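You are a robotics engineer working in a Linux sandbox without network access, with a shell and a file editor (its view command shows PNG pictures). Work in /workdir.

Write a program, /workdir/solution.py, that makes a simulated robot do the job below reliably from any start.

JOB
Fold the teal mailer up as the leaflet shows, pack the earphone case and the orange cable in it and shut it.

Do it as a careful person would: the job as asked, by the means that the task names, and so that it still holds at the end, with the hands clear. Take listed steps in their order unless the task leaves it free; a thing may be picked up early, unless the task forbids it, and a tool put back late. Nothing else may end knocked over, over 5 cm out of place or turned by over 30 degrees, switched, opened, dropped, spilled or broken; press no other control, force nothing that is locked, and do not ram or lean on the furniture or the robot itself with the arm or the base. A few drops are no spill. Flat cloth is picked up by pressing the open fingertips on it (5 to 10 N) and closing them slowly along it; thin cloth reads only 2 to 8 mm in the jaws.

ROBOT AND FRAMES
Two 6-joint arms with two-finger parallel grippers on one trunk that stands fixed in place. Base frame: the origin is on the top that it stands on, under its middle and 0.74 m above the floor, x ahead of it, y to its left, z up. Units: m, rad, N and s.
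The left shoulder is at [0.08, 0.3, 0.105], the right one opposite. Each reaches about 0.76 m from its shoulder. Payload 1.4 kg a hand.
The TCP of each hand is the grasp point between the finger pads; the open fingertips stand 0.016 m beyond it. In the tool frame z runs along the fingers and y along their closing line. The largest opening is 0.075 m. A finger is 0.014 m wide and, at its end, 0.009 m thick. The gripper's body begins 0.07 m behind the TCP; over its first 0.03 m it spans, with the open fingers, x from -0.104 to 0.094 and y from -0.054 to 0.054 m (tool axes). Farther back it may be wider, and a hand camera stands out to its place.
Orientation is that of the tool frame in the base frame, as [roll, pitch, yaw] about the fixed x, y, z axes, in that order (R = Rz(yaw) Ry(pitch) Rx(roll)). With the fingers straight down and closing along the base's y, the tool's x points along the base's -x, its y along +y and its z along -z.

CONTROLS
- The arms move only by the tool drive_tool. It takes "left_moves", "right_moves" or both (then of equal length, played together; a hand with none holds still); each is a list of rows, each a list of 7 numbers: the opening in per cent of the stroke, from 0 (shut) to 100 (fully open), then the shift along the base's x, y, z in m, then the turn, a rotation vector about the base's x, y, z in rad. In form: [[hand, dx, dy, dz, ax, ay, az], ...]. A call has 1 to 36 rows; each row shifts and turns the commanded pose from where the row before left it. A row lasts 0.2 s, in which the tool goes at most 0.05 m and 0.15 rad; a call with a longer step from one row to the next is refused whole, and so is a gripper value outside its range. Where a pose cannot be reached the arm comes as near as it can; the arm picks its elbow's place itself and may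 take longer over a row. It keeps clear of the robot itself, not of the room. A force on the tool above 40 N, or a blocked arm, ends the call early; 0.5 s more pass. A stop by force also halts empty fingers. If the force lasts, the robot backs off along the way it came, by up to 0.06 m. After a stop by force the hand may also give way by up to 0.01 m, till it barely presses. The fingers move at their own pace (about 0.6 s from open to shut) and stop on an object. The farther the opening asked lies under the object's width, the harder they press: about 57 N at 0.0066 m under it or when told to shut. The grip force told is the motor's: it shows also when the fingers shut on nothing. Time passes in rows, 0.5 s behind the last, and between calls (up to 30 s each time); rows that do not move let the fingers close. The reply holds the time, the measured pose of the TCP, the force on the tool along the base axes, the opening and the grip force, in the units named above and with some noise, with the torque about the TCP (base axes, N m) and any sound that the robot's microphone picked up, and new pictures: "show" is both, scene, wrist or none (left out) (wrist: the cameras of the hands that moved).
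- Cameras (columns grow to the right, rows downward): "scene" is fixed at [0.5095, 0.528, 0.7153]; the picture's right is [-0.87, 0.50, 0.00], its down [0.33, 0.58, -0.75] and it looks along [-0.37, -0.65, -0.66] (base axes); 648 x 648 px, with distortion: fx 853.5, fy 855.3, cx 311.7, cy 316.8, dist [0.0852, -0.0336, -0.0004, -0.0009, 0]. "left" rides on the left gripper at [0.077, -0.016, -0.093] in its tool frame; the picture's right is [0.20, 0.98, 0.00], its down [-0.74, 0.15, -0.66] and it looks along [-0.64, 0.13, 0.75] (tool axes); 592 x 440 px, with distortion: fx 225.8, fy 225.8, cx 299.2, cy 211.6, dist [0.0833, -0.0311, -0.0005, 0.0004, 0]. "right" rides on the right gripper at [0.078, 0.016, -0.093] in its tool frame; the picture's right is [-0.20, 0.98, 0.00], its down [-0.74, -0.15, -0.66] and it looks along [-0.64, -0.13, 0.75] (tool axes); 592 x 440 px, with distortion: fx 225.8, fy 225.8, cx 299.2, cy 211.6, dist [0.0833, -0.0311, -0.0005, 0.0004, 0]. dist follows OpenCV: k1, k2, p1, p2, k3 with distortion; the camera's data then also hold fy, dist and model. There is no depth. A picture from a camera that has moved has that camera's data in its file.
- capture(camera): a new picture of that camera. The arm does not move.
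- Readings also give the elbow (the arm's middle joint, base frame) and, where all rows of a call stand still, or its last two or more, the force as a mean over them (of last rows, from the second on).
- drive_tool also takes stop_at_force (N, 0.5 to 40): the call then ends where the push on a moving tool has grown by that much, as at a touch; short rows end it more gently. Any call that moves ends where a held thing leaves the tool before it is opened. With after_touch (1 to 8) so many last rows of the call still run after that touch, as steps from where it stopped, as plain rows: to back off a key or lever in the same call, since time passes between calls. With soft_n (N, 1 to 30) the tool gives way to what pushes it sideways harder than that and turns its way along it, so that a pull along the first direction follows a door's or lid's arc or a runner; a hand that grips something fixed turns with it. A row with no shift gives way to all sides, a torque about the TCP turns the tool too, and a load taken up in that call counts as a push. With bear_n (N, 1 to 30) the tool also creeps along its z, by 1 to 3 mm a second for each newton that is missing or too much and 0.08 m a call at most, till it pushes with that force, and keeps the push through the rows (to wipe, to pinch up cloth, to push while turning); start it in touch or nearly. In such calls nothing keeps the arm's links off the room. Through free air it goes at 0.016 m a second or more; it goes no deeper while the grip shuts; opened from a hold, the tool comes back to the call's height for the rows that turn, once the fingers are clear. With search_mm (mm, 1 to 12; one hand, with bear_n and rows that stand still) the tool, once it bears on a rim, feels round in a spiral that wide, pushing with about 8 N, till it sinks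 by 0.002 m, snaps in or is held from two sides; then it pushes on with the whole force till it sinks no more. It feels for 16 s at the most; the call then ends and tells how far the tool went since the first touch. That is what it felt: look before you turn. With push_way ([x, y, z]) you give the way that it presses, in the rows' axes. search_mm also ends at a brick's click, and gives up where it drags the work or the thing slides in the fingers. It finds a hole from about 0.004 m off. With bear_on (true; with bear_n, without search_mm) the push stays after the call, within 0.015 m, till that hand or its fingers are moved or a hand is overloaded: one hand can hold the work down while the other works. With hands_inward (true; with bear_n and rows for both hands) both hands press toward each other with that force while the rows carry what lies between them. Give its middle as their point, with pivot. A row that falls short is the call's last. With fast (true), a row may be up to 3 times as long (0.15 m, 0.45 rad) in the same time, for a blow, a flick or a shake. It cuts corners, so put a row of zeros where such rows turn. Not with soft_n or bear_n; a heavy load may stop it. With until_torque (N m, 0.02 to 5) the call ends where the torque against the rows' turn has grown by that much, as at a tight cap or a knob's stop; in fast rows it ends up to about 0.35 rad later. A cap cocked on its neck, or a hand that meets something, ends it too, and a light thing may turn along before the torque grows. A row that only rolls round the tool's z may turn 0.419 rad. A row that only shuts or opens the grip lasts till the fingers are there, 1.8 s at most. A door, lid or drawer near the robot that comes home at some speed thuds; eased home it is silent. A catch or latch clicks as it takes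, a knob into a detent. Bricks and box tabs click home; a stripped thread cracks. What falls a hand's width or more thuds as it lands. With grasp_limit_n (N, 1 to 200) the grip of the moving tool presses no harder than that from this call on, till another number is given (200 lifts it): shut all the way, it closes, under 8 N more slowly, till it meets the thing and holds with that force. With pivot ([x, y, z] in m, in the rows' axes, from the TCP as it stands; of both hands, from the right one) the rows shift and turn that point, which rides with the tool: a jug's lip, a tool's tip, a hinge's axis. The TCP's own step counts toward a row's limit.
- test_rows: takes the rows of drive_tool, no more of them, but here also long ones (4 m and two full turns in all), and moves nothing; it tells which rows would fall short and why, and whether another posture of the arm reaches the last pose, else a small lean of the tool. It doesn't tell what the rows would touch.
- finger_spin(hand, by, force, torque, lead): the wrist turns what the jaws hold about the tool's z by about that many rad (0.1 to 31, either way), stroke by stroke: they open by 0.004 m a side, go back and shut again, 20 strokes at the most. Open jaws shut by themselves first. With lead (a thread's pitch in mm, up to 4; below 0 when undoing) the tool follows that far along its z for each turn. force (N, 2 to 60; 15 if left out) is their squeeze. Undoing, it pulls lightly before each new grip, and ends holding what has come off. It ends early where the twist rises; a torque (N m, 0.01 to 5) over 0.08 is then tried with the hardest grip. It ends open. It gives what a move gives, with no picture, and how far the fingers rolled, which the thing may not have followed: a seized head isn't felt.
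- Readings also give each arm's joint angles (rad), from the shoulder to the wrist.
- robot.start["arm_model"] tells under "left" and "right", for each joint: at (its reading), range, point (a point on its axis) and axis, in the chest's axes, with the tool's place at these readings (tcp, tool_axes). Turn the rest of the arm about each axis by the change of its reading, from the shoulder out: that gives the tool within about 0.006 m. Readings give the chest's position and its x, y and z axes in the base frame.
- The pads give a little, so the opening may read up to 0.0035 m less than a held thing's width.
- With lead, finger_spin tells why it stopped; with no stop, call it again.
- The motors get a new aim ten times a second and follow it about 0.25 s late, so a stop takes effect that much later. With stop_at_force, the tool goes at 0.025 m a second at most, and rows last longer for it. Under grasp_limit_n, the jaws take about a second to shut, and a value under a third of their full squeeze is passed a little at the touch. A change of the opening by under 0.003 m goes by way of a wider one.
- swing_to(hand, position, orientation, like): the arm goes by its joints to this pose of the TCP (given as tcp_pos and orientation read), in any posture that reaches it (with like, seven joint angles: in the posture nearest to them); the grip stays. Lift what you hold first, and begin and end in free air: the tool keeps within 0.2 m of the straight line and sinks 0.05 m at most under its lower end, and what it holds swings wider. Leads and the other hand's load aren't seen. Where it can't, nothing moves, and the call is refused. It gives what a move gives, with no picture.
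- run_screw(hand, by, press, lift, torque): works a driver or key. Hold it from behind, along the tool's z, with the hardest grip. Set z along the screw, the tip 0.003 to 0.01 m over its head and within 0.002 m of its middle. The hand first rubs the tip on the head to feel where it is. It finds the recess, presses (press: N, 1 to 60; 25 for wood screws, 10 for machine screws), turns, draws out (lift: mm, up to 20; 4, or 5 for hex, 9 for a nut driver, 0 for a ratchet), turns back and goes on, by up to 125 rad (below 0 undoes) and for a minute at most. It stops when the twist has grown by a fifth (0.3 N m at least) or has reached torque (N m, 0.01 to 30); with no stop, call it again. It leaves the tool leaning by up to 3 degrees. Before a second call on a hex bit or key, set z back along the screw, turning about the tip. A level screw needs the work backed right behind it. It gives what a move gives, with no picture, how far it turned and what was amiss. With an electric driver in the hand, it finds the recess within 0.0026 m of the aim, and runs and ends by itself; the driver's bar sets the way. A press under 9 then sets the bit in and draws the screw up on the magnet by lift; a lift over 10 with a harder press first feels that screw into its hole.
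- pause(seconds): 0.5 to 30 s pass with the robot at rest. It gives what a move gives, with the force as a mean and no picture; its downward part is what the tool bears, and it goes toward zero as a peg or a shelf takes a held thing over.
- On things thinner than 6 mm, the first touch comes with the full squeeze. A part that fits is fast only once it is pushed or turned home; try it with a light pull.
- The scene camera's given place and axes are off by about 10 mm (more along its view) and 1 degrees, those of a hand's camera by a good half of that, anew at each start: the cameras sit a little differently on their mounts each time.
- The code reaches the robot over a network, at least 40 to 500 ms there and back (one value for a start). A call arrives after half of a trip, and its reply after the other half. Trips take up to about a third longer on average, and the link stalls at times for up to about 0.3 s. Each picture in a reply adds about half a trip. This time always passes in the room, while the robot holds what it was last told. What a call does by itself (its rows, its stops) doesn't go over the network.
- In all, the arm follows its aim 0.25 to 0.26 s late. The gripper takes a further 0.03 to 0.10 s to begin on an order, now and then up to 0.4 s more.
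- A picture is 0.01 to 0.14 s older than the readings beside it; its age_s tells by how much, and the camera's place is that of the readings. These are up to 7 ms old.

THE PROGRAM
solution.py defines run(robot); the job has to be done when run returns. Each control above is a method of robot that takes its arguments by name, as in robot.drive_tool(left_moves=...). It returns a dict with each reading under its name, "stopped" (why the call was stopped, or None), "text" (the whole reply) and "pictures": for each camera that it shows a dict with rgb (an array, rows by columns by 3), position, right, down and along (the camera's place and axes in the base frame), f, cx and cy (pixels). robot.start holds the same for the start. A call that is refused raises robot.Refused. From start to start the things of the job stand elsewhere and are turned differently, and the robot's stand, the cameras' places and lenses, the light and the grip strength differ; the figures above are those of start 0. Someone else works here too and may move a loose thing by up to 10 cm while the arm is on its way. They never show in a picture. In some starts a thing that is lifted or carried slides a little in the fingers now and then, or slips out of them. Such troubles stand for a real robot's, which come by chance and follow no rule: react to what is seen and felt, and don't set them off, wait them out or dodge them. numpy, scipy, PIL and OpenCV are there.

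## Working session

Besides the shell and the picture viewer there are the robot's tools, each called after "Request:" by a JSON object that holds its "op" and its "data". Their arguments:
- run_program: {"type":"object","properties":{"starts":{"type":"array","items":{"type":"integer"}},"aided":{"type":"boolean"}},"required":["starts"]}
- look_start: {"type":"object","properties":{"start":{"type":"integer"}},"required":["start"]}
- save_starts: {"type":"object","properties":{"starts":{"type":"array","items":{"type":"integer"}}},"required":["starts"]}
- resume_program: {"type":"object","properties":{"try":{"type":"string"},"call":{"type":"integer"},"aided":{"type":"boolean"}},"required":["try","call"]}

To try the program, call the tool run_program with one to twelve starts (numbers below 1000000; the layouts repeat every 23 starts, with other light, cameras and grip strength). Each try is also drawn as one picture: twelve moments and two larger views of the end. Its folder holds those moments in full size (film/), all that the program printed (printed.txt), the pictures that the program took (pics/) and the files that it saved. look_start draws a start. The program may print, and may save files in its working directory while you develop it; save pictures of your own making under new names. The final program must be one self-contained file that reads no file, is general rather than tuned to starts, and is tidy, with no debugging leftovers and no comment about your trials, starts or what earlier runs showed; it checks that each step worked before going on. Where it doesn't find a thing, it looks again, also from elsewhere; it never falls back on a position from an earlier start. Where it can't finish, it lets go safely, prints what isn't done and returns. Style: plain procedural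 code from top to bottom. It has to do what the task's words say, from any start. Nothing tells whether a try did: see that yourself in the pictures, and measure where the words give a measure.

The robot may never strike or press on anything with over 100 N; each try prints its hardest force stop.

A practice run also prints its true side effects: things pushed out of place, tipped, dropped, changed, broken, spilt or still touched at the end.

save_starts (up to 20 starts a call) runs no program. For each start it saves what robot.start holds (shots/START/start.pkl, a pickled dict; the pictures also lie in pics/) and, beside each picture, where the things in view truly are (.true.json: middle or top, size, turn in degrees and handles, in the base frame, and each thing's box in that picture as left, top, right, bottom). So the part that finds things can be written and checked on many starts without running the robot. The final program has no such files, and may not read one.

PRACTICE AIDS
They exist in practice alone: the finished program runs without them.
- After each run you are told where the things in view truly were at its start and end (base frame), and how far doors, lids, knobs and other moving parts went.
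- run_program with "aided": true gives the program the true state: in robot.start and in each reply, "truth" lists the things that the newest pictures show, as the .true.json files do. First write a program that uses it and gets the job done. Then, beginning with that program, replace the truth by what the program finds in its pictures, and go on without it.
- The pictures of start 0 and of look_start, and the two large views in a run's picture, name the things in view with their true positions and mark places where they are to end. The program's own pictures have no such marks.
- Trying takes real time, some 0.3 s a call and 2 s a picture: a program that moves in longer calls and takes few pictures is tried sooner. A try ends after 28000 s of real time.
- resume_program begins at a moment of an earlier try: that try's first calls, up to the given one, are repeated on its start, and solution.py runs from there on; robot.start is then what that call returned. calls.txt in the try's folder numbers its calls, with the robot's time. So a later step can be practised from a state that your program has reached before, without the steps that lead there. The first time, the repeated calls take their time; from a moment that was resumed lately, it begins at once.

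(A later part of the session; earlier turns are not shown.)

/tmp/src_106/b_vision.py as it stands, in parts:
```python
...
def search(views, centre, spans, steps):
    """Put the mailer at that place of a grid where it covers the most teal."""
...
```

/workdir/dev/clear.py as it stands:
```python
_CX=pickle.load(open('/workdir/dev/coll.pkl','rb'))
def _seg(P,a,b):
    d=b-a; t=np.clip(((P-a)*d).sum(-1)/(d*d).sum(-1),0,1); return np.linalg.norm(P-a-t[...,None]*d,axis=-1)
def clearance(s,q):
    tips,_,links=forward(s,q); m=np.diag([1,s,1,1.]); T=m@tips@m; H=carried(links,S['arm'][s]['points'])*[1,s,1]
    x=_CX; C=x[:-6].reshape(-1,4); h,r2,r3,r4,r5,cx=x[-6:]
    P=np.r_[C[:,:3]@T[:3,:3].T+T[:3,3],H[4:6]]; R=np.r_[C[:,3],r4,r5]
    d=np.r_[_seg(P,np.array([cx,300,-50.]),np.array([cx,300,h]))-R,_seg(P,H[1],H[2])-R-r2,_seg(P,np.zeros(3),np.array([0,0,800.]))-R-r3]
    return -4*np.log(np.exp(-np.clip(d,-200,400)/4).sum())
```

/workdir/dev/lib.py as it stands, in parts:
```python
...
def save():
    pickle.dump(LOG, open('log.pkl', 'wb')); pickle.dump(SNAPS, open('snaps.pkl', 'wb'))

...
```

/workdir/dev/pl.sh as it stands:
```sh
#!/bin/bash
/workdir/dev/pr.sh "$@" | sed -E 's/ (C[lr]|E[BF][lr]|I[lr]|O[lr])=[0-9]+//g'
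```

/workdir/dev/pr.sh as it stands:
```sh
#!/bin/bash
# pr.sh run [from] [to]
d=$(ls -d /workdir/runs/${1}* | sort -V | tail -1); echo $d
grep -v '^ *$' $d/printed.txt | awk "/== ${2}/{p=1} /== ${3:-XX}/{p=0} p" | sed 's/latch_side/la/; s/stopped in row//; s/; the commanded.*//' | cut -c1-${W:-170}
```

```bash
cd /workdir; grep -E "Trouble|Not done|FAILED|STOP|folded, packed" runs/106*/printed.txt | grep -v "held thing" | cut -c1-200; for r in runs/106*; do echo -n "$r "; W=200 dev/pl.sh $(basename $r) lid | tail -1; done
```

```text
runs/106_start115/printed.txt:The mailer is folded, packed and shut.
runs/106_start116/printed.txt:The mailer is folded, packed and shut.
runs/106_start120/printed.txt:The mailer is folded, packed and shut.
runs/106_start123/printed.txt:Trouble in packing the earphone case: the earphone case is not in the hand
runs/106_start123/printed.txt:The mailer is folded, packed and shut.
runs/106_start126/printed.txt:Trouble in rolling the left wall: the fingers have caught on the side flap
runs/106_start126/printed.txt:Trouble in rolling the left wall: the mailer is not seen lying as it should
runs/106_start126/printed.txt:Trouble in rolling the left wall: the mailer is not seen lying as it should
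runs/106_start126/printed.txt:Trouble in rolling the left wall: the mailer is not seen lying as it should
runs/106_start126/printed.txt:Trouble in rolling the left wall: the mailer is not seen lying as it should
runs/106_start126/printed.txt:Not done: rolling the left wall, rolling the right wall, squaring the box, packing the earphone case, packing the orange cable, shutting the lid
runs/106_start128/printed.txt:The mailer is folded, packed and shut.
runs/106_start129/printed.txt:The mailer is folded, packed and shut.
runs/106_start130/printed.txt:The mailer is folded, packed and shut.
runs/106_start131/printed.txt:The mailer is folded, packed and shut.
runs/106_start133/printed.txt:The mailer is folded, packed and shut.
runs/106_start134/printed.txt:The mailer is folded, packed and shut.
runs/106_start155/printed.txt:LOOK FAILED lift_lid:20 [-3.09, -0.08]
runs/106_start155/printed.txt:Trouble in lifting the lid: the mailer is not seen lying as it should
runs/106_start155/printed.txt:Trouble in lifting the lid: right hand out of reach, approached as far as the arm can: row 1 (row 1: joint 4 at its end (1 is at the shoulder); short by 0.019 m and 0.087
runs/106_start155/printed.txt:Trouble in lifting the lid: right hand out of reach, approached as far as the arm can: row 1 (row 1: joint 4 at its end (1 is at the shoulder); short by 0.015 m and 0.122
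runs/106_start155/printed.txt:Trouble in lifting the lid: the mailer is not seen lying as it should
runs/106_start155/printed.txt:Trouble in lifting the lid: right hand out of reach, approached as far as the arm can: row 1 (row 1: joint 4 at its end (1 is at the shoulder); short by 0.017 m and 0.07 
runs/106_start155/printed.txt:Not done: lifting the lid, raising the back wall, raising the front wall, setting the back wall upright, folding in the left ears, folding in the right ears, rolling the 
runs/106_start115 END 490 t888 [304.3   3.7   4.2] B=89 F=83 L=94 T=86 Wl=102
runs/106_start116 END 473 t717 [290.3   7.5   8. ] B=87 F=84 L=95 T=84
runs/106_start120 END 487 t790 [304.    8.3   0.6] B=87 F=84 L=95 T=84 Wr=103
runs/106_start123 END 513 t874 None B=87 F=84 L=96 T=83 Wl=103
runs/106_start126 /workdir/runs/106_start126
runs/106_start128 END 487 t804 [280.9  11.8   3.8] B=88 F=84 L=94 T=85 Wl=103
runs/106_start129 END 479 t725 [309.6   8.6   0.5] B=86 F=84 L=96 T=83 Wl=103
runs/106_start130 END 467 t812 [298.1  11.5   0.4] B=86 F=84 L=96 T=82
runs/106_start131 END 486 t722 None B=87 F=84 L=95 T=84 Wl=103
runs/106_start133 END 498 t810 [303.5   4.7  -0.1] B=88 F=84 L=94 T=84 Wl=103 Wr=103
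runs/106_start134 END 492 t798 None B=87 F=84 L=95 T=84 Wl=103
runs/106_start155 /workdir/runs/106_start155
```

```bash
cd /workdir; W=190 dev/pl.sh 106_start155 park lift | grep -v REACH | tail -60
```

```text
/workdir/runs/106_start155
== park 17 t20
   SPOT earphone case [163.  212.   90.    0.9] ('161,210,10', 90)
   SPOT earphone case [163.  212.   90.    0.9] ('161,210,10', 90)
[22] pick_up:5 l(124,283,70) e(1,-3,0) w75 | 160,-99,23  
   SPOT earphone case [161.  211.   90.    0.9] ('161,210,10', 90)
[25] pick_up:12 l(122,285,6) e(1,-1,2) w75 | 160,-99,23  
[26] pick_up:13 l(121,285,5) e(0,0,1) w61 | 160,-99,23  
[27] pick_up:14 l(121,286,70) e(0,0,0) w61 | 160,-99,23  
[28] put_down:1 l(219,346,4) e(0,0,1) w61 | 160,-99,23  
[29] put_down:2 l(218,347,69) e(-1,1,-1) w75 | 160,-99,23  
   SPOT earphone case [228.6 308.4  98.7   0.9] ('229,308,10', 101)
== edge 31 t42
[32] drag:16 l(81,170,68) e(-1,2,-2) w0 r(80,-169,70) e(-2,-1,0) w0 | 160,-99,23  
[36] LOOK drag:17 160,-99,23  || off -1,-1,0  [0.95]
[37] drag:20 l(80,167,-3) e(-1,-1,9) w0 r(81,-168,-3) e(1,1,9) w0 | 160,-99,23  
[38] drag:22 l(82,159,-2) e(-1,30,3) w0 r(79,-147,-2) e(1,-12,4) w0 | 159,-98,24  
[39] carry:6 l(98,144,-9) e(-3,13,1) w0 r(81,-149,-10) e(-2,-17,0) w0 | 353,26,4  EFr=-3
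[40] drag:26 l(102,170,64) e(0,1,-6) w0 r(80,-173,72) e(1,-2,2) w0 | 354,27,4  
[44] LOOK drag:27 354,27,4 EFr=-2 || off -1,-2,-1  [0.94]
[45] calibrate:3 l(-36,107,108) e(4,-1,-2) w75 r(-42,-110,111) e(0,1,1) w75 | 354,27,4  
[49] calibrate:3 l(0,130,57) e(0,0,-1) w50 r(-2,-132,58) e(0,1,0) w50 | 354,27,4  
[53] calibrate:3 l(-27,199,69) e(3,0,-1) w75 r(-33,-203,69) e(1,-2,-1) w75 | 354,27,4  
[57] calibrate:3 l(0,148,59) e(0,0,-1) w75 r(-4,-152,58) e(-1,0,-2) w75 | 354,27,4  
[61] calibrate:3 l(1,199,100) e(0,0,0) w75 r(-3,-201,100) e(0,0,0) w75 | 354,27,4  
FIT 0.95
CAL [352.7  21.7   2.7] [344.  25.   4.] edge 326.24 [ 1.   0.2 -0.3 -2.8  0.5 -1.5] [-0.9 -0.2  0.7 -1.3 -0.5 -1.7] [-9.6  5.   0.8 -0.2 -0.9  1.1]
[65] calibrate_at_edge:7 l(23,172,126) e(1,0,1) w75 r(22,-173,124) e(0,-1,-1) w75 | 353,22,3  
```

```bash
cd /workdir; W=190 dev/pr.sh 106_start126 earsR sideL | grep -v REACH | tail -62
```

```text
/workdir/runs/106_start126
== earsR 147 t273
[148] grip_front:3 l(57,44,88) e(-1,0,3) w75 | 301,1,-12  
[152] LOOK check_unmoved:2 301,1,-12 B=80 EBl=103 EFl=94 EFr=-31 F=85 Wr=8 || off 1,-1,0 EFl=9 [0.92]
[153] grip_front:5 l(59,46,22) e(0,0,0) w2 | 300,2,-13  
[157] LOOK grip_front:6 300,2,-13 B=80 EBl=102 EFl=94 EFr=-31 F=85 Wr=8 || off 1,0,0  [0.92]
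[158] carry:6 l(56,46,22) e(-1,1,0) w2 r(9,-204,99) e(-1,-1,-1) w0 | 302,3,12  
[162] LOOK fold_ears:4 302,3,12 B=80 EBl=102 EFl=94 EFr=-31 F=85 Wr=8 || off 1,0,0  [0.91]
[163] fold_back_ear:5 r(-107,-127,24) e(-2,-2,1) w0 | 302,3,12  EBr=-36
[164] fold_back_ear:7 r(-38,-69,27) e(-6,2,2) w0 | 308,7,12  B=88 EBr=149
[165] push_home:4 r(-52,-54,24) e(-2,2,-1) w0 | 306,5,12  B=72 EBr=172
[167] fold_back_ear:10 r(-22,-161,50) e(0,1,0) w0 | 305,5,12  EBr=103
[168] fold_ears:7 r(-2,-200,99) e(0,2,-1) w0 | 305,5,12  
[172] LOOK fold_ears:8 305,5,12 B=71 EBl=102 EBr=103 EFl=94 EFr=-31 F=86 Wr=8 || off 0,-1,0  [0.93]
[173] fold_front_ear:9 r(107,-126,25) e(0,2,3) w0 | 305,4,12  
[174] fold_front_ear:10 r(31,-66,27) e(6,4,3) w0 | 301,3,12  EFr=149
[175] push_home:4 r(35,-60,25) e(1,0,1) w0 | 301,3,12  EFr=159
[177] fold_front_ear:13 r(17,-131,34) e(-2,-1,-6) w0 | 301,3,12  EFr=94
[178] fold_front_ear:14 r(18,-160,94) e(-2,0,-6) w0 | 301,3,12  
[179] release_front:1 l(42,131,101) e(0,3,1) w30 | 301,6,11  
[180] fold_ears:12 l(23,172,124) e(0,3,-1) w74 r(30,-174,124) e(1,1,-1) w74 | 301,6,11  
[184] LOOK fold_ears:13 301,6,11 B=72 EBl=102 EBr=103 EFl=94 EFr=94 F=85 Wr=8 || off 0,-2,0  [0.93]
```

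```bash
cd /workdir; W=190 dev/pl.sh 106_start155 lift back | grep -v REACH | head -24; cat dev/pr.sh
```

```text
/workdir/runs/106_start155
== lift 65 t93
[66] lift_lid:10 l(105,59,28) e(1,-1,3) w0 r(-160,-141,46) e(1,-1,1) w75 | 353,22,3  
[67] lift_lid:12 l(103,61,-28) e(2,-1,4) w0 | 355,22,2 tilt16 
[68] lift_lid:13 r(-162,-94,46) e(1,-1,1) w75 | 355,22,2 tilt16 
[69] lift_lid:14 l(-30,-1,46) e(1,0,1) w0 | 355,22,2 tilt11 
[70] press_down:2 l(-27,1,2) e(3,2,0) w0 f25 | 355,22,2  B=7 L=3 Wr=10
[71] lift_lid:16 r(-108,-191,101) e(-1,1,0) w75 | 362,49,0 tilt76 B=4 L=-0
   HEARD thud
[72] lift_lid:19 l(-90,62,125) e(1,0,0) w75 r(50,-252,127) e(1,0,2) w75 | 429,103,-21 tilt8 
LOOK FAILED lift_lid:20 [-3.09, -0.08]
Trouble in lifting the lid: the mailer is not seen lying as it should
[77] withdraw:16 r(56,-268,212) e(-1,0,-2) w75 | 429,103,-21 tilt8 
[78] withdraw:19 r(-464,-522,210) e(1,2,-2) w75 | 429,103,-21 tilt8 
[84] withdraw:20 l(-188,99,136) e(0,0,0) w75 r(-196,-442,170) e(0,0,0) w75 | 429,103,-21 tilt8 
Trouble in lifting the lid: right hand out of reach, approached as far as the arm can: row 1 (row 1: joint 4 at its end (1 is at the shoulder); short by 0.019 m and 0.087 rad)
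[85] withdraw:16 r(-196,-478,241) e(0,9,0) w75 | 429,103,-21 tilt8 
[86] withdraw:19 r(-396,-454,298) e(70,70,56) w75 | 429,103,-21 tilt8 
[92] withdraw:20 l(-211,107,139) e(0,0,0) w75 r(-194,-440,187) e(0,0,0) w75 | 429,103,-21 tilt8 
Trouble in lifting the lid: right hand out of reach, approached as far as the arm can: row 1 (row 1: joint 4 at its end (1 is at the shoulder); short by 0.015 m and 0.122 rad)
[93] withdraw:16 r(-196,-481,258) e(-1,6,1) w75 | 429,103,-21 tilt8 
[94] withdraw:19 r(-407,-465,309) e(59,58,51) w75 | 429,103,-21 tilt8 
[100] withdraw:20 l(-225,113,140) e(0,0,0) w75 r(-13,-430,139) e(1,-2,-1) w75 | 429,103,-21 tilt8 
Trouble in lifting the lid: the mailer is not seen lying as it should
#!/bin/bash
# pr.sh run [from] [to]
d=$(ls -d /workdir/runs/${1}* | sort -V | tail -1); echo $d
grep -v '^ *$' $d/printed.txt | awk "/== ${2}/{p=1} /== ${3:-XX}/{p=0} p" | sed 's/latch_side/la/; s/stopped in row//; s/; the commanded.*//' | cut -c1-${W:-170}
```

```bash
cd /workdir; W=200 dev/pr.sh 106_start126 sideL sideR | grep -v REACH | head -50
```

```text
/workdir/runs/106_start126
== sideL 184 t337
[185] grip_front:3 r(56,-48,85) e(-1,0,0) w74 | 301,6,11  
[189] LOOK check_unmoved:2 301,6,11 B=72 EBr=103 EFl=94 EFr=94 F=85 Wr=8 || off 0,-2,0  [0.93]
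[190] grip_front:5 r(58,-46,22) e(-1,1,0) w3 | 299,5,11  
[194] LOOK grip_front:6 299,5,11 B=73 EBl=102 EBr=103 EFl=94 EFr=93 F=85 || off 0,-2,0  [0.93]
[195] carry:6 l(11,222,100) e(0,2,0) w0 r(59,-47,22) e(-2,-1,0) w3 | 316,18,2  B=75
[199] LOOK make_way:4 316,18,2 B=75 EBr=103 EFl=94 EFr=93 F=85 Wr=8 || off -1,-1,0  [0.88]
[200] grip_lid:4 l(-59,62,106) e(0,1,0) w2 | 315,18,2  B=87
[201] release_lid:1 l(-65,165,139) e(-4,1,0) w40 | 316,18,2  
[202] make_way:13 l(0,199,100) e(-1,0,0) w0 | 316,18,2  
[206] LOOK make_way:14 316,18,2 B=88 EBr=102 EFl=94 EFr=93 F=85 Wr=8 || off -1,-1,-1  [0.8]
[207] raise_side:13 l(9,200,15) e(-1,1,0) w0 r(59,-51,29) e(0,-1,-1) w3 | 312,16,3 tilt10 Or=10
[208] raise_side:14 r(58,-48,20) e(1,-2,-2) w3 | 314,18,3  Cl=7 Il=6 Ol=13 Or=1
[209] raise_side:16 l(7,195,36) e(5,-1,0) w0 | 315,18,2 tilt5 F=90 Il=8
[210] raise_side:16 l(14,176,69) e(13,7,-2) w0 | 316,19,2 tilt6 Cl=-4 F=92 Il=-6 Ol=41
Trouble in rolling the left wall: the fingers have caught on the side flap
[211] withdraw:16 l(11,186,112) e(-2,-6,-16) w25 | 320,58,1 tilt17 Cr=2 Il=-3 Ol=23 Or=13
[212] withdraw:16 r(47,-125,95) e(-2,2,-2) w27 | 328,60,2 tilt17 B=94 Cl=0 EFr=75 F=88 Il=-0 Ol=15 Or=9
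[213] withdraw:19 l(-24,181,118) e(0,-2,3) w25 | 236,91,-38 tilt36 B=83 Cl=9 Il=9 Ol=33
[214] withdraw:19 r(275,-145,108) e(1,0,-2) w27 | 235,92,-38 tilt36 
[215] withdraw:20 l(-5,175,143) e(19,-7,3) w75 r(443,-167,139) e(2,-2,-1) w75 | 128,162,-53 tilt18 B=92 Cl=13 Il=13 Ol=45
Trouble in rolling the left wall: the mailer is not seen lying as it should
[220] withdraw:16 l(6,183,213) e(3,-10,-19) w75 | 113,162,-50 tilt33 B=91 Il=39 Ol=9
[221] withdraw:19 l(11,194,220) e(86,-34,7) w75 f33 | 98,191,-38 tilt31 B=92 Il=47 L=4
[222] withdraw:20 l(141,258,143) e(-2,1,3) w75 r(-301,-380,139) e(-1,0,-1) w75 | 289,193,35 tilt19 B=88 Il=22 Ir=7 L=0
Trouble in rolling the left wall: the mailer is not seen lying as it should
[227] withdraw:16 l(149,262,231) e(2,1,-1) w75 | 290,194,36 tilt6 B=83 Cl=0
[228] withdraw:19 l(162,85,231) e(4,0,-1) w75 | 290,194,36 tilt6 B=88
[229] withdraw:20 l(113,211,141) e(-2,0,1) w75 r(-308,-375,139) e(-1,-1,-1) w75 | 290,194,36 tilt6 
Trouble in rolling the left wall: the mailer is not seen lying as it should
[234] withdraw:16 l(117,215,227) e(1,-1,-3) w75 | 290,194,36 tilt6 
[235] withdraw:19 l(174,44,228) e(7,-2,1) w75 | 290,194,36 tilt6 
[236] withdraw:20 l(104,195,144) e(1,-1,4) w75 r(-309,-375,139) e(-1,0,-1) w75 | 290,194,36 tilt6 
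Trouble in rolling the left wall: the mailer is not seen lying as it should
[241] withdraw:16 l(108,201,231) e(1,2,-2) w75 | 290,194,36 tilt6 
[242] withdraw:19 l(175,42,231) e(9,-2,1) w75 | 290,194,36 tilt6 
[243] withdraw:20 l(104,196,142) e(1,1,2) w75 r(-309,-374,139) e(-2,0,-1) w75 | 290,194,36 tilt6 
Not done: rolling the left wall, rolling the right wall, squaring the box, packing the earphone case, packing the orange cable, shutting the lid
END 243 t432 [290.4 193.6  35.8] B=88 EBl=102 EBr=102 EFl=93 EFr=76 F=88 Il=22 Ol=9 Wr=8
```

```bash
cd /workdir; for r in runs/106*; do echo $r; W=200 dev/pr.sh $(basename $r) sideL centre | grep -E "raise_side:1[46]|make_way:(14|7|4) " | grep -v REACH | head -6 | sed -E 's/ r\([-0-9,]+\) e\([-0-9,]+\) w[0-9]+//' | cut -c1-150; done 2>/dev/null | head -90
```

```text
runs/106_start115
[197] LOOK make_way:4 317,15,2 B=74 EBr=102 EFl=92 EFr=94 F=85 Wr=9 || off 0,0,0  [0.91]
[204] LOOK make_way:14 317,15,2 B=87 EBr=102 EFl=92 EFr=94 F=85 Wr=9 || off 0,1,0  [0.87]
[206] raise_side:14 | 316,12,3 tilt2 Cl=5 F=87 Il=5 Ol=10 Or=1
[207] raise_side:16 l(5,204,33) e(-1,3,-2) w0 | 316,12,3 tilt2 Cl=8 Il=7 Ol=16
[208] raise_side:16 l(5,177,68) e(0,3,-3) w0 | 316,12,3 tilt2 Ol=36
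[209] raise_side:16 l(5,144,93) e(1,2,-3) w0 | 316,12,3 tilt1 Ol=57
runs/106_start116
[186] LOOK make_way:4 318,16,2 B=74 EBr=100 EFl=94 EFr=96 F=85 Wr=8 || off 0,0,0  [0.87]
[193] LOOK make_way:14 317,16,2 B=86 EBr=100 EFl=94 EFr=96 F=85 Wr=8 || off 0,1,0  [0.8]
[195] raise_side:14 | 317,16,4  Cl=7 Il=6 Ol=14 Or=1
[196] raise_side:16 l(9,199,33) e(5,1,-2) w0 | 318,16,3 tilt5 Cl=4 F=91 Il=3 Ol=17
[197] raise_side:16 l(9,173,69) e(2,1,-1) w0 | 317,16,4  Cl=8 F=86 Il=6 Ol=40
[198] raise_side:16 l(6,141,94) e(0,2,-2) w0 | 317,16,4  Ol=61
runs/106_start120
[198] LOOK make_way:4 315,15,3 B=74 EBr=102 EFl=92 EFr=94 F=85 Wr=8 || off 1,0,0  [0.91]
[205] LOOK make_way:14 314,16,3 B=88 EBr=102 EFl=92 EFr=94 F=85 Wr=8 || off 1,0,0  [0.83]
[207] raise_side:14 | 313,12,5 tilt2 Cl=5 F=88 Il=5 Ol=10 Or=1
[208] raise_side:16 l(10,202,34) e(0,2,-1) w0 | 313,12,5 tilt2 Cl=7 Il=6 Ol=16
[209] raise_side:16 l(9,176,69) e(-1,2,-2) w0 | 313,12,5 tilt3 Ol=36
[210] raise_side:16 l(9,144,94) e(1,2,-2) w0 | 313,12,5 tilt3 Ol=58
runs/106_start123
[197] LOOK make_way:4 318,17,1 B=75 EBr=101 EFl=95 EFr=94 F=85 || off 0,0,0  [0.9]
[204] LOOK make_way:14 318,17,1 B=87 EBr=101 EFl=95 EFr=94 F=84 Wr=8 || off 0,0,0  [0.8]
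[206] raise_side:14 | 316,15,2  Cl=5 Il=5 Ol=11 Or=1
[207] raise_side:16 l(6,200,34) e(-1,0,-2) w0 | 316,15,2  Cl=8 Il=7 Ol=16
[208] raise_side:16 l(5,174,69) e(-1,1,-2) w0 | 316,15,2  Ol=37
[209] raise_side:16 l(5,142,95) e(-1,1,-1) w0 | 316,15,2  Ol=60
runs/106_start126
[199] LOOK make_way:4 316,18,2 B=75 EBr=103 EFl=94 EFr=93 F=85 Wr=8 || off -1,-1,0  [0.88]
[206] LOOK make_way:14 316,18,2 B=88 EBr=102 EFl=94 EFr=93 F=85 Wr=8 || off -1,-1,-1  [0.8]
[208] raise_side:14 | 314,18,3  Cl=7 Il=6 Ol=13 Or=1
[209] raise_side:16 l(7,195,36) e(5,-1,0) w0 | 315,18,2 tilt5 F=90 Il=8
[210] raise_side:16 l(14,176,69) e(13,7,-2) w0 | 316,19,2 tilt6 Cl=-4 F=92 Il=-6 Ol=41
runs/106_start128
[200] LOOK make_way:4 317,16,1 B=75 EBr=102 EFl=94 EFr=95 F=85 || off -1,0,1  [0.9]
[207] LOOK make_way:14 316,16,1 B=87 EBr=102 EFl=94 EFr=95 F=84 Wr=8 || off -1,0,1  [0.84]
[209] raise_side:14 | 316,15,3  Cl=5 Il=4 Ol=9 Or=1
[210] raise_side:16 l(6,197,33) e(4,-1,-3) w0 | 317,15,3 tilt5 F=90 Ol=17
[211] raise_side:16 l(3,173,68) e(0,1,-3) w0 | 316,15,3  Cl=8 F=86 Il=7 Ol=39
[212] raise_side:16 l(2,142,92) e(0,2,-4) w0 | 316,15,3  Ol=61
runs/106_start129
[198] LOOK make_way:4 321,15,2 B=76 EBr=99 EFl=93 EFr=89 F=85 Wr=9 || off -1,0,0  [0.89]
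[205] LOOK make_way:14 320,16,2 B=87 EBr=99 EFl=93 EFr=89 F=85 Wr=9 || off 0,0,0  [0.89]
[207] raise_side:14 | 322,14,4  Cl=6 Il=5 Ol=10 Or=1
[208] raise_side:16 l(7,202,33) e(2,3,-2) w0 | 322,14,4  Cl=8 Il=7 Ol=16
[209] raise_side:16 l(5,176,69) e(1,2,-2) w0 | 322,14,4  Ol=38
[210] raise_side:16 l(5,144,94) e(2,3,-2) w0 | 322,14,4  Ol=60
runs/106_start130
[186] LOOK make_way:4 316,15,2 B=75 EBr=100 EFl=93 EFr=94 F=84 || off 0,2,-1  [0.9]
[193] LOOK make_way:14 316,16,1 B=86 EBr=100 EFl=93 EFr=94 F=84 Wr=9 || off 0,1,0  [0.82]
[195] raise_side:14 | 316,14,2  Cl=4 Il=2 Ol=10 Or=1
[196] raise_side:16 l(2,199,36) e(-1,-1,0) w0 | 316,14,2 tilt1 Cl=8 F=86 Il=7 Ol=18
[197] raise_side:16 l(1,175,70) e(-1,1,-1) w0 | 316,14,2  Ol=38
[198] raise_side:16 l(1,144,94) e(-1,2,-1) w0 | 316,14,2  Ol=59
runs/106_start131
[200] LOOK make_way:4 320,17,1 B=74 EBr=101 EFl=91 EFr=95 F=85 || off 0,0,1  [0.9]
[207] LOOK make_way:14 320,17,1 B=87 EBr=101 EFl=91 EFr=95 F=85 Wr=8 || off 0,0,0  [0.9]
[209] raise_side:14 | 322,16,2  Cl=7 Il=6 Ol=14 Or=1
[210] raise_side:16 l(4,198,31) e(4,1,-4) w0 | 322,16,2 tilt4 Cl=5 F=90 Il=4 Ol=16
[211] raise_side:16 l(1,174,67) e(1,2,-4) w0 | 322,16,2  Cl=8 F=86 Il=7 Ol=38
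[212] raise_side:16 l(0,141,92) e(1,2,-4) w0 | 322,16,2  Ol=61
runs/106_start133
[210] LOOK make_way:4 317,17,2 B=77 EBr=99 EFl=91 EFr=90 F=85 Wr=8 || off 0,1,0  [0.91]
[217] LOOK make_way:14 316,17,2 B=86 EBr=99 EFl=91 EFr=90 F=84 Wr=8 || off 0,1,0  [0.86]
[219] raise_side:14 | 317,15,4 tilt2 Cl=6 F=87 Il=5 Ol=10 Or=1
[220] raise_side:16 l(4,203,35) e(-2,2,-1) w0 | 317,15,4 tilt2 Cl=8 Il=7 Ol=16
[221] raise_side:16 l(3,176,69) e(-2,2,-1) w0 | 317,15,4 tilt2 Ol=36
[222] raise_side:16 l(3,143,96) e(-1,0,0) w0 | 317,15,4 tilt3 Ol=59
runs/106_start134
[201] LOOK make_way:4 318,15,2 B=75 EBr=101 EFl=94 EFr=93 F=85 || off -1,0,0  [0.89]
[208] LOOK make_way:14 316,16,2 B=87 EBr=101 EFl=94 EFr=93 F=85 Wr=6 || off 0,-1,0  [0.89]
[210] raise_side:14 | 316,13,4 tilt4 Cl=6 F=90 Il=5 Ol=9 Or=1
[211] raise_side:16 l(6,201,35) e(-1,2,-1) w0 | 316,13,4 tilt5 Cl=8 Il=7 Ol=16
[212] raise_side:16 l(5,175,71) e(-1,1,0) w0 | 316,13,4 tilt5 Ol=37
[213] raise_side:16 l(4,142,97) e(-1,0,1) w0 | 316,13,4 tilt5 Ol=60
runs/106_start155
```

```bash
cd /workdir; cat dev/feas.py; ls runs/106_start126/film; cat /tmp/v3.py
```

```text
"""feasibility of a stage as a function of the mailer's place"""
exec(open('/workdir/dev/off.py').read()); exec(open('/workdir/dev/clear.py').read())
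import copy
REC={}
def move(*steps,speed=40,**o):
    f=sys._getframe(1)
    while f.f_code.co_name in ('press_down','push_home','carry','insist','<lambda>'): f=f.f_back
    tag=f'{f.f_code.co_name}:{f.f_lineno-f.f_code.co_firstlineno}'
    for step in steps:
        for s in (1,-1):
            if s not in step: continue
            a=S['goal'][s][0]; n=max(1,int(np.linalg.norm(turn_between(a,step[s][0]))/0.5+np.linalg.norm((a-step[s][0])[:3,3])/80))
            for sh in np.arange(1,n+1)/n:
                g=blend(a,step[s][0],sh); q=S['posture'][s]=inverse(s,g,S['posture'][s]); tips=forward(s,q)[0]
                _,tw,_=forward(s,q); F=step[s][2]; tq=tw@np.r_[F,np.cross(tips[:3,3],F)]/1000
                c=clearance(s,q+tq/STIFFNESS-joint_errors(s)); e=np.linalg.norm(tips[:3,3]-g[:3,3]); an=np.degrees(np.linalg.norm(turn_between(tips,g)))
                r=REC.setdefault((tag,s),[999,0,0]); r[0]=min(r[0],c)
                if sh==1: r[1]=max(r[1],e); r[2]=max(r[2],an)
            S['goal'][s]=step[s]
def fingertips(s): return S['goal'][s][0]
def wait(x): pass
def settle(): pass
def take(*a): return []
def take_stock(s): pass
def read_width(s): return 9
def look(side=0,**k):
    for n,d in k.items():
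        for s in [side] if side else [1,-1]: S['angles'][index(n,s)]=d
def require(c,w): pass
def holds(*a): return True
def state(run,stage):
    snaps=pickle.load(open(run_dir(run)+'/snaps.pkl','rb')); S.clear(); S.update(clicks=0,latched=set(),adrift=set()); S.update(copy.deepcopy(snaps[stage][1])); REC.clear()
def worst(lim=12,ang=6):
    return ' '.join(f"{t}{NAME[s][0]}({r[0]:.0f},{r[1]:.0f},{r[2]:.0f})" for (t,s),r in REC.items() if r[0]<lim or r[1]>1.5 or r[2]>ang)
def summary(): 
    v=np.array(list(REC.values())); return v[:,0].min(),v[:,1].max(),v[:,2].max()
from scipy.spatial import ConvexHull
def hand_gap(s,tips,width,panels):
    fr=folded(S['angles'],S['place'])[0]; ks=[index(*p) for p in panels]
    P=np.r_[carried(fr[RIM_PANEL],RIM)[np.isin(RIM_PANEL,ks)],carried(fr[SPOT_PANEL],SPOTS)[np.isin(SPOT_PANEL,ks)]]
    P=carried(np.linalg.inv(tips),P)
    finger=np.array([(7,0,-1),(7,4,-1),(-7,0,-1),(-7,4,-1),(8,12,-28),(10,0,-84),(10,20,-84),(-62,0,-84),(-62,20,-84)])
    parts=[(finger+[0,width/2,0])*[1,side,1] for side in (1,-1)]+[CUBE*[36,54,20]+[-18,0,-105],CUBE*[55,20,22]+[45,-16*s,-125],CUBE*[32,32,45]+[0,0,-140]]
    return min((P@h[:,:3].T+h[:,3]).max(1).min() for h in (ConvexHull(p).equations for p in parts))
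def along(s,steps,panels,n=5):
    out=[]
    for step in steps:
        a=S['goal'][s][0]; r=[999,999,0]
        for sh in np.arange(1,n+1)/n:
            g=blend(a,step[s][0],sh); q=S['posture'][s]=inverse(s,g,S['posture'][s]); tips=forward(s,q)[0]
            r=[min(r[0],clearance(s,q-joint_errors(s))),min(r[1],hand_gap(s,tips,step[s][1],panels)),max(r[2],np.degrees(np.linalg.norm(turn_between(tips,g))))]
        S['goal'][s]=step[s]; out.append('(%d,%d,%d)'%tuple(r))
    return ' '.join(out)
00_0s.png
01_37s.png
02_67s.png
03_99s.png
04_134s.png
05_183s.png
06_227s.png
07_284s.png
08_341s.png
09_365s.png
10_399s.png
11_432s.png
exec(open('/workdir/dev/off.py').read())
L=load(sys.argv[1]); ims=[]; cams=[int(c) for c in sys.argv[3].split(',')]
idx=[int(i) for i in sys.argv[2].split(',')]
for i in idx:
    l=L[i]; print(l['n'],l['tag'])
    v=restore(l); p,a=true_of(l)
    for w in v:
        if w['side'] in cams:
            im=plain(w); ims.append(crop(w,im,p,a,60) if w['side']==0 else im)
sheet(ims)
```

```bash
cd /workdir; ls runs/106_start126/pics | grep png | tail -14; grep -n "^2[01][0-9] " runs/106_start126/calls.txt | cut -c1-120 | tail -14; python3 - <<'E'
from PIL import Image
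import glob
fs=sorted(glob.glob('/workdir/runs/106_start126/pics/*.png'))[-12:-9]+['/workdir/runs/106_start126/film/09_365s.png']
print(fs)
W=Image.new('RGB',(1800,1500))
for i,f in enumerate(fs):
    im=Image.open(f).convert('RGB'); print(im.size)
    im=im.resize((900,int(900*im.size[1]/im.size[0])))
    W.paste(im,((i%2)*900,(i//2)*670))
W.save('/tmp/a.png')
E
```

```text
233_right.png
234_scene.png
246_left.png
247_right.png
248_scene.png
253_left.png
254_right.png
255_scene.png
260_left.png
261_right.png
262_scene.png
267_left.png
268_right.png
269_scene.png
206:206 365.3 s capture
207:207 370.4 s drive_tool
208:208 373.0 s drive_tool
209:209 374.0 s drive_tool
210:210 375.3 s drive_tool
211:211 377.9 s drive_tool
212:212 380.9 s drive_tool
213:213 383.2 s drive_tool
214:214 385.2 s drive_tool
215:215 387.2 s drive_tool
216:216 388.2 s pause
217:217 388.3 s capture
218:218 388.4 s capture
219:219 388.5 s capture
['/workdir/runs/106_start126/pics/246_left.png', '/workdir/runs/106_start126/pics/247_right.png', '/workdir/runs/106_start126/pics/248_scene.png', '/workdir/runs/106_start126/film/09_365s.png']
(592, 440)
(592, 440)
(648, 648)
(640, 400)
```

View /tmp/a.png

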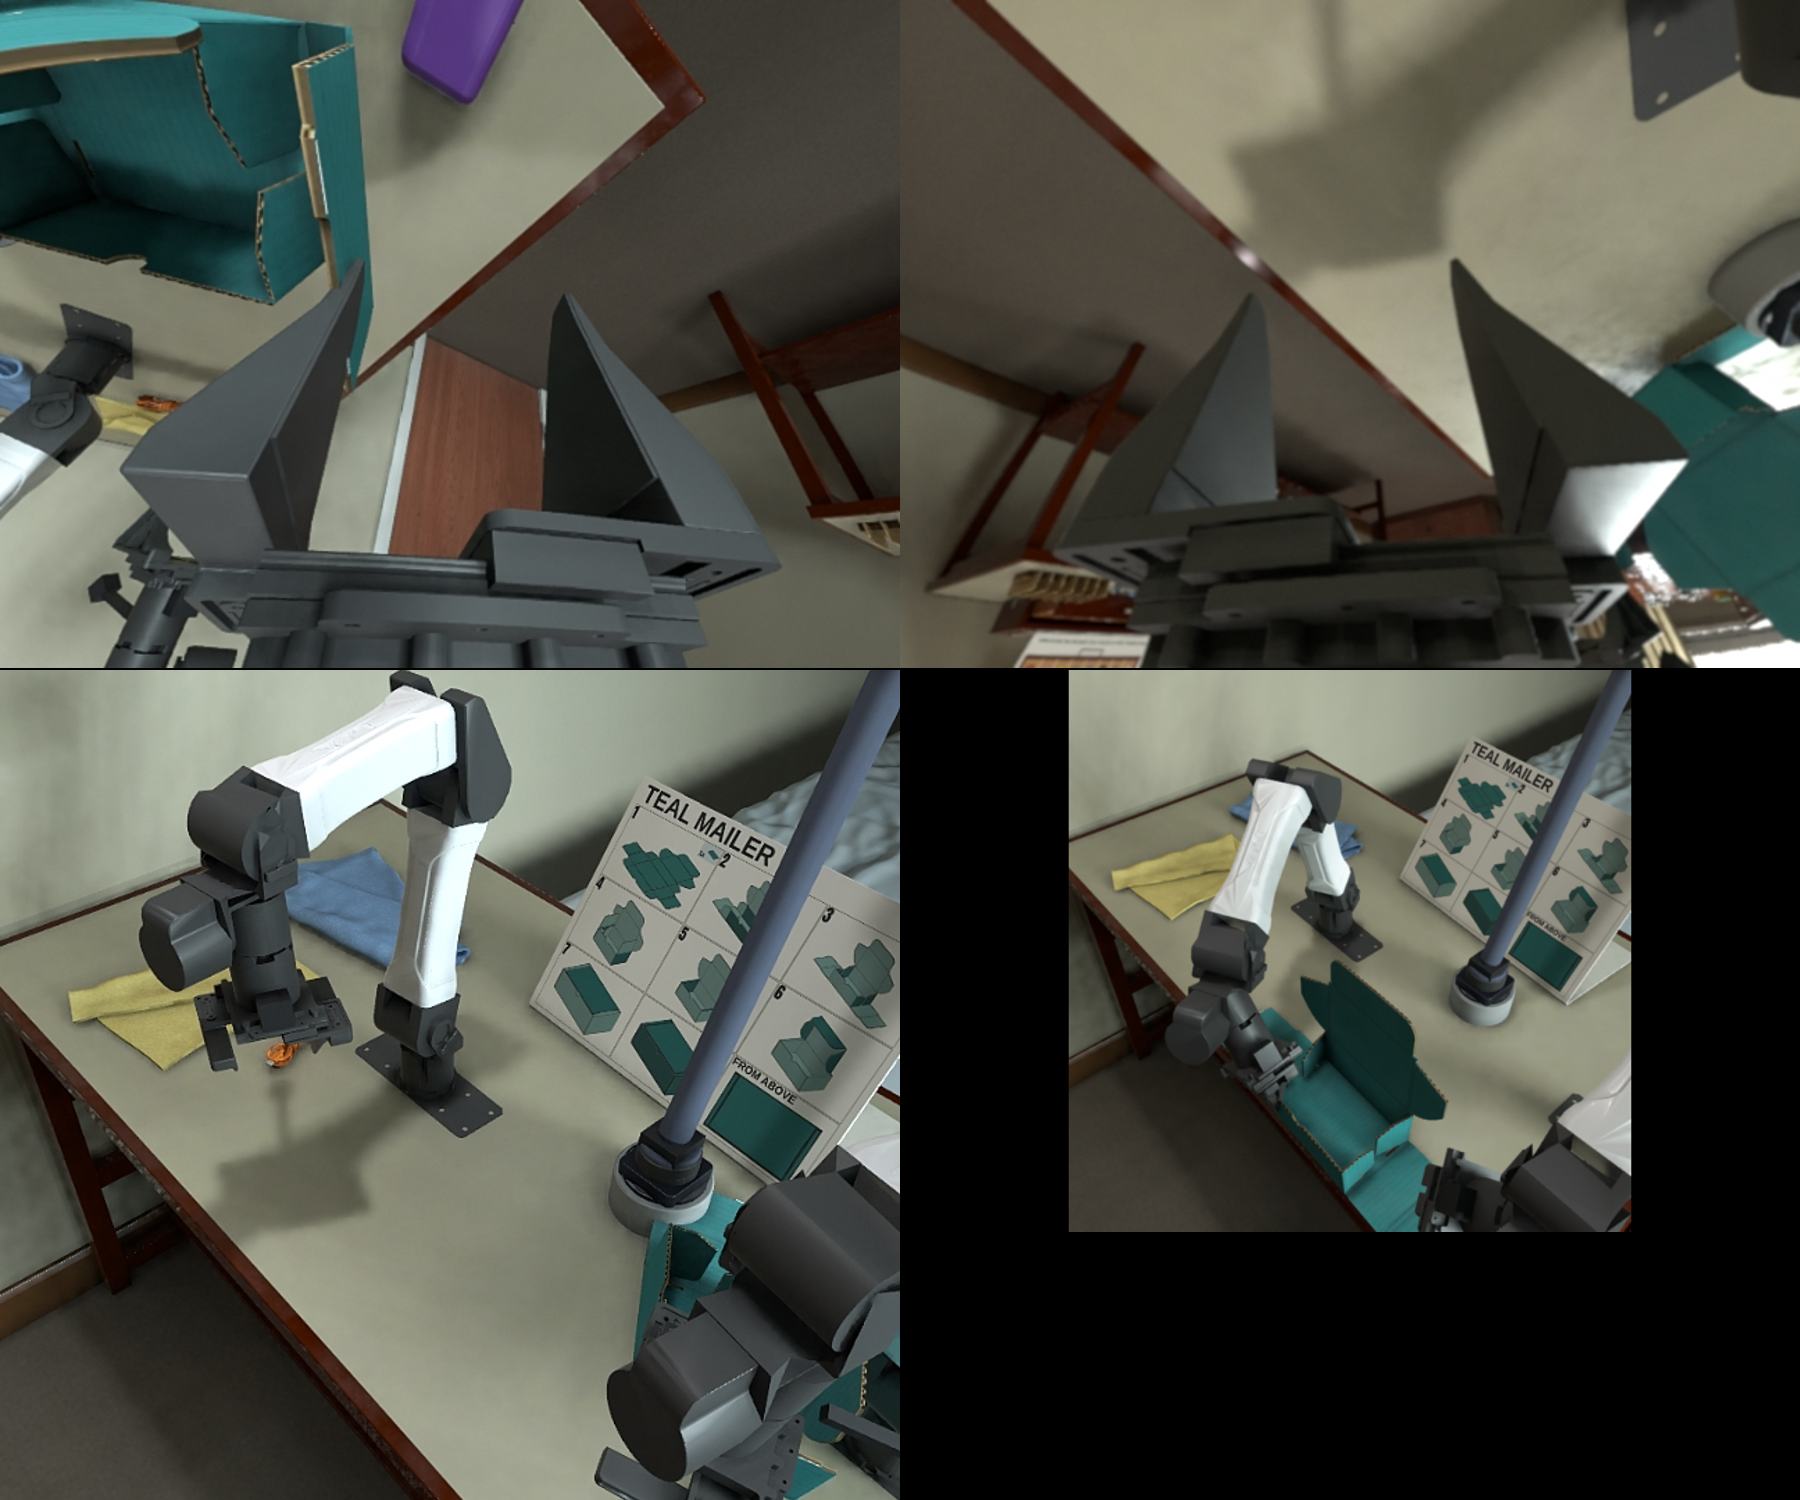

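```bash
cd /workdir; python3 - <<'E'
import glob,re
rows=[]
for d in sorted(glob.glob('runs/100_*')+glob.glob('runs/101_*')+glob.glob('runs/106_*')+glob.glob('runs/09[5-9]_*')):
    L=[l for l in open(d+'/printed.txt').read().split('\n') if re.search(r'raise_side:1[346] ',l) and 'REACH' not in l]
    i=0
    while i<len(L):
        if 'raise_side:13' in L[i] and i+3<len(L) and 'raise_side:16' in L[i+3]:
            m=re.search(r' ([lr])\((-?\d+),(-?\d+),(-?\d+)\) e\((-?\d+),(-?\d+),(-?\d+)\)',L[i+2]); h=m.group(1)
            m0=re.search(r' '+h+r'\((-?\d+),(-?\d+),(-?\d+)\)',L[i]); m2=re.search(r' '+h+r'\((-?\d+),(-?\d+),(-?\d+)\) e\((-?\d+),(-?\d+),(-?\d+)\)',L[i+3])
            def g(l,k):
                x=re.search(k+r'=?(-?\d+)',l); return x.group(1) if x else '.'
            rows.append((abs(int(m.group(3))),d[5:],h,m0.groups(),'O',g(L[i+1],' O'+h),'t',g(L[i+1],'tilt'),'|',m.groups()[1:],'C',g(L[i+2],' C'+h),'t',g(L[i+2],'tilt'),'|',m2.groups()[3:]))
        i+=1
for r in sorted(rows): print(re.sub(r"[' ]","",' '.join(map(str,r)).replace(', ',',').replace(' ','_')).replace('_',' '))
E
```

```text
195 095 start42 r (15,-200,12) O 12 t 1 | (9,-195,29,1,0,-5) C 9 t 2 | (1,2,-3)
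195 100 start95 l (21,204,15) O 10 t . | (6,195,31,1,-1,-3) C 8 t . | (1,-1,-2)
195 106 start126 l (9,200,15) O 13 t . | (7,195,36,5,-1,0) C . t 5 | (13,7,-2)
196 100 start100 r (25,-200,14) O 13 t . | (11,-196,31,2,0,-3) C . t . | (1,0,-2)
196 100 start96 r (20,-202,12) O 12 t . | (8,-196,29,1,0,-5) C 8 t . | (2,0,-4)
196 100 start99 r (14,-202,12) O 12 t . | (8,-196,29,1,-2,-5) C . t . | (1,0,-3)
196 101 start114 r (3,-199,14) O 13 t 1 | (5,-196,33,-1,-2,-2) C . t 1 | (0,-1,-1)
197 095 start42 l (20,200,15) O 10 t 7 | (11,197,31,1,2,-3) C 8 t 7 | (2,1,-1)
197 100 start102 r (20,-204,12) O 12 t 1 | (15,-197,31,4,0,-3) C 11 t 1 | (13,-8,-6)
197 100 start103 l (18,201,15) O 13 t . | (8,197,31,4,3,-3) C 8 t . | (4,0,-1)
197 100 start93 l (20,203,12) O 12 t . | (10,197,29,2,2,-5) C 8 t . | (1,3,-4)
197 100 start94 l (20,203,13) O 8 t . | (11,197,30,2,3,-4) C . t . | (2,2,-2)
197 100 start95 r (21,-202,13) O 13 t . | (14,-197,29,3,-3,-5) C 10 t . | (3,-1,-1)
197 100 start96 l (14,202,13) O 13 t . | (7,197,31,1,2,-3) C 8 t . | (1,1,-2)
197 100 start97 l (18,204,16) O 10 t 4 | (6,197,31,-1,2,-2) C 8 t 4 | (0,1,0)
197 100 start97 r (19,-203,15) O 11 t . | (10,-197,31,1,-1,-3) C . t . | (0,0,-2)
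197 100 start98 r (22,-202,12) O 13 t . | (11,-197,28,4,-1,-6) C 8 t . | (4,0,-4)
197 101 start107 l (6,200,17) O 10 t . | (8,197,35,5,-1,0) C . t 5 | (2,0,1)
197 101 start112 l (6,200,15) O 14 t . | (8,197,35,1,1,-1) C . t . | (1,1,-1)
197 106 start128 l (5,202,14) O 9 t . | (6,197,33,4,-1,-3) C . t 5 | (0,1,-3)
198 100 start101 r (17,-203,12) O 10 t . | (6,-198,29,1,-2,-5) C 8 t . | (0,-1,-5)
198 100 start102 r (23,-205,13) O . t . | (8,-198,33,0,1,-1) C . t . | (0,1,-1)
198 100 start93 r (14,-204,12) O 12 t . | (7,-198,29,2,-1,-5) C 8 t . | (1,0,-4)
198 100 start98 l (18,204,16) O 10 t 7 | (5,198,31,2,3,-3) C 8 t 7 | (2,2,0)
198 100 start99 l (18,202,14) O 11 t . | (8,198,30,2,1,-4) C 8 t . | (0,0,-3)
198 106 start131 l (0,199,13) O 14 t . | (4,198,31,4,1,-4) C 5 t 4 | (1,2,-4)
199 101 start108 l (11,201,14) O 12 t . | (6,199,33,0,2,-2) C . t . | (0,1,-2)
199 101 start112 r (7,-202,12) O 13 t . | (6,-199,33,1,-1,-3) C . t . | (0,0,-4)
199 101 start113 l (1,201,14) O 12 t 2 | (3,199,34,1,4,-2) C . t 3 | (2,3,-1)
199 106 start116 l (8,202,16) O 14 t . | (9,199,33,5,1,-2) C 4 t 5 | (2,1,-1)
199 106 start116 r (7,-202,15) O 12 t . | (5,-199,33,-1,0,-2) C . t . | (0,0,-4)
199 106 start130 l (4,201,15) O 10 t . | (2,199,36,-1,-1,0) C 8 t 1 | (-1,1,-1)
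199 106 start130 r (7,-201,13) O 13 t . | (4,-199,32,1,0,-3) C . t . | (1,-1,-5)
199 106 start133 r (13,-200,13) O 13 t . | (12,-199,34,1,-2,-2) C . t . | (1,-1,-3)
200 100 start102 l (10,202,13) O 10 t . | (5,200,29,1,3,-4) C 8 t . | (0,3,-3)
200 100 start94 r (13,-203,12) O 10 t . | (3,-200,30,1,-2,-4) C 8 t . | (-2,-1,-3)
200 101 start104 r (7,-201,14) O 11 t . | (5,-200,34,0,0,-1) C 8 t . | (0,1,-3)
200 101 start110 r (8,-201,16) O 12 t . | (5,-200,35,1,-2,-1) C . t . | (1,-1,-1)
200 106 start123 l (9,200,14) O 11 t . | (6,200,34,-1,0,-2) C 8 t . | (-1,1,-2)
201 100 start103 r (15,-204,14) O 11 t . | (5,-201,31,1,-2,-3) C 8 t . | (-2,-1,-3)
201 100 start92 r (21,-207,14) O 10 t . | (13,-201,31,4,-5,-2) C 8 t . | (3,-3,-2)
201 101 start104 l (8,201,16) O 13 t . | (6,201,35,0,2,-1) C . t . | (0,1,-2)
201 101 start105 l (5,202,15) O 11 t . | (1,201,34,-1,3,-1) C 8 t . | (0,2,-2)
201 101 start105 r (7,-205,14) O 11 t . | (5,-201,33,1,-2,-3) C 8 t . | (1,0,-2)
201 101 start107 r (7,-202,14) O 11 t . | (5,-201,34,-1,-2,-2) C . t . | (-1,-1,-3)
201 101 start108 r (7,-202,13) O 14 t . | (4,-201,33,0,-1,-2) C . t . | (0,0,-3)
201 101 start110 l (7,201,14) O 10 t 2 | (7,201,34,3,1,-2) C 8 t 3 | (3,2,-3)
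201 101 start111 l (4,202,14) O 10 t 8 | (6,201,34,1,1,-2) C 8 t 8 | (1,0,-1)
201 101 start111 r (8,-202,14) O 12 t 3 | (9,-201,33,3,-3,-3) C . t 5 | (3,-2,-1)
201 101 start114 l (6,201,14) O 11 t . | (3,201,34,-2,0,-2) C 8 t . | (-2,0,-2)
201 106 start115 r (4,-203,15) O 11 t . | (7,-201,35,-2,-1,-1) C 8 t . | (-2,-1,-1)
201 106 start128 r (12,-203,13) O 11 t . | (10,-201,33,1,-1,-2) C 8 t . | (1,-1,-3)
201 106 start134 l (10,204,15) O 9 t 4 | (6,201,35,-1,2,-1) C 8 t 5 | (-1,1,0)
202 106 start120 l (10,202,14) O 10 t 2 | (10,202,34,0,2,-1) C 7 t 2 | (-1,2,-2)
202 106 start120 r (11,-203,15) O 11 t 1 | (9,-202,35,-1,-2,-1) C 7 t 1 | (-1,-1,-1)
202 106 start129 l (6,203,13) O 10 t . | (7,202,33,2,3,-2) C 8 t . | (1,2,-2)
202 106 start131 r (12,-204,15) O 11 t . | (8,-202,35,1,-2,0) C 8 t . | (2,-1,0)
203 100 start100 l (19,206,14) O 10 t . | (8,203,29,0,3,-5) C 8 t . | (-1,3,-3)
203 100 start101 l (21,202,14) O 10 t 1 | (8,203,32,0,3,-2) C 7 t 1 | (0,-1,-1)
203 100 start92 l (24,206,13) O 10 t . | (12,203,30,2,2,-4) C 8 t . | (0,2,-3)
203 101 start106 l (4,202,15) O 11 t . | (6,203,36,-1,3,0) C 8 t . | (-2,3,-1)
203 101 start106 r (13,-204,15) O 11 t . | (10,-203,35,3,-2,0) C 8 t . | (2,-1,-2)
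203 101 start113 r (5,-204,12) O 10 t . | (3,-203,32,-1,0,-3) C 8 t . | (0,0,-4)
203 106 start123 r (5,-204,14) O 10 t . | (3,-203,34,-2,-2,-2) C 8 t . | (-2,-1,0)
203 106 start129 r (9,-203,14) O 10 t . | (4,-203,33,1,-2,-2) C 8 t . | (1,-3,-3)
203 106 start133 l (3,204,15) O 10 t 2 | (4,203,35,-2,2,-1) C 8 t 2 | (-2,2,-1)
204 106 start115 l (8,204,13) O 10 t 2 | (5,204,33,-1,3,-2) C 8 t 2 | (0,3,-3)
205 106 start134 r (13,-204,15) O 9 t 1 | (10,-205,34,0,-3,-1) C 7 t 1 | (-2,-2,-1)
```

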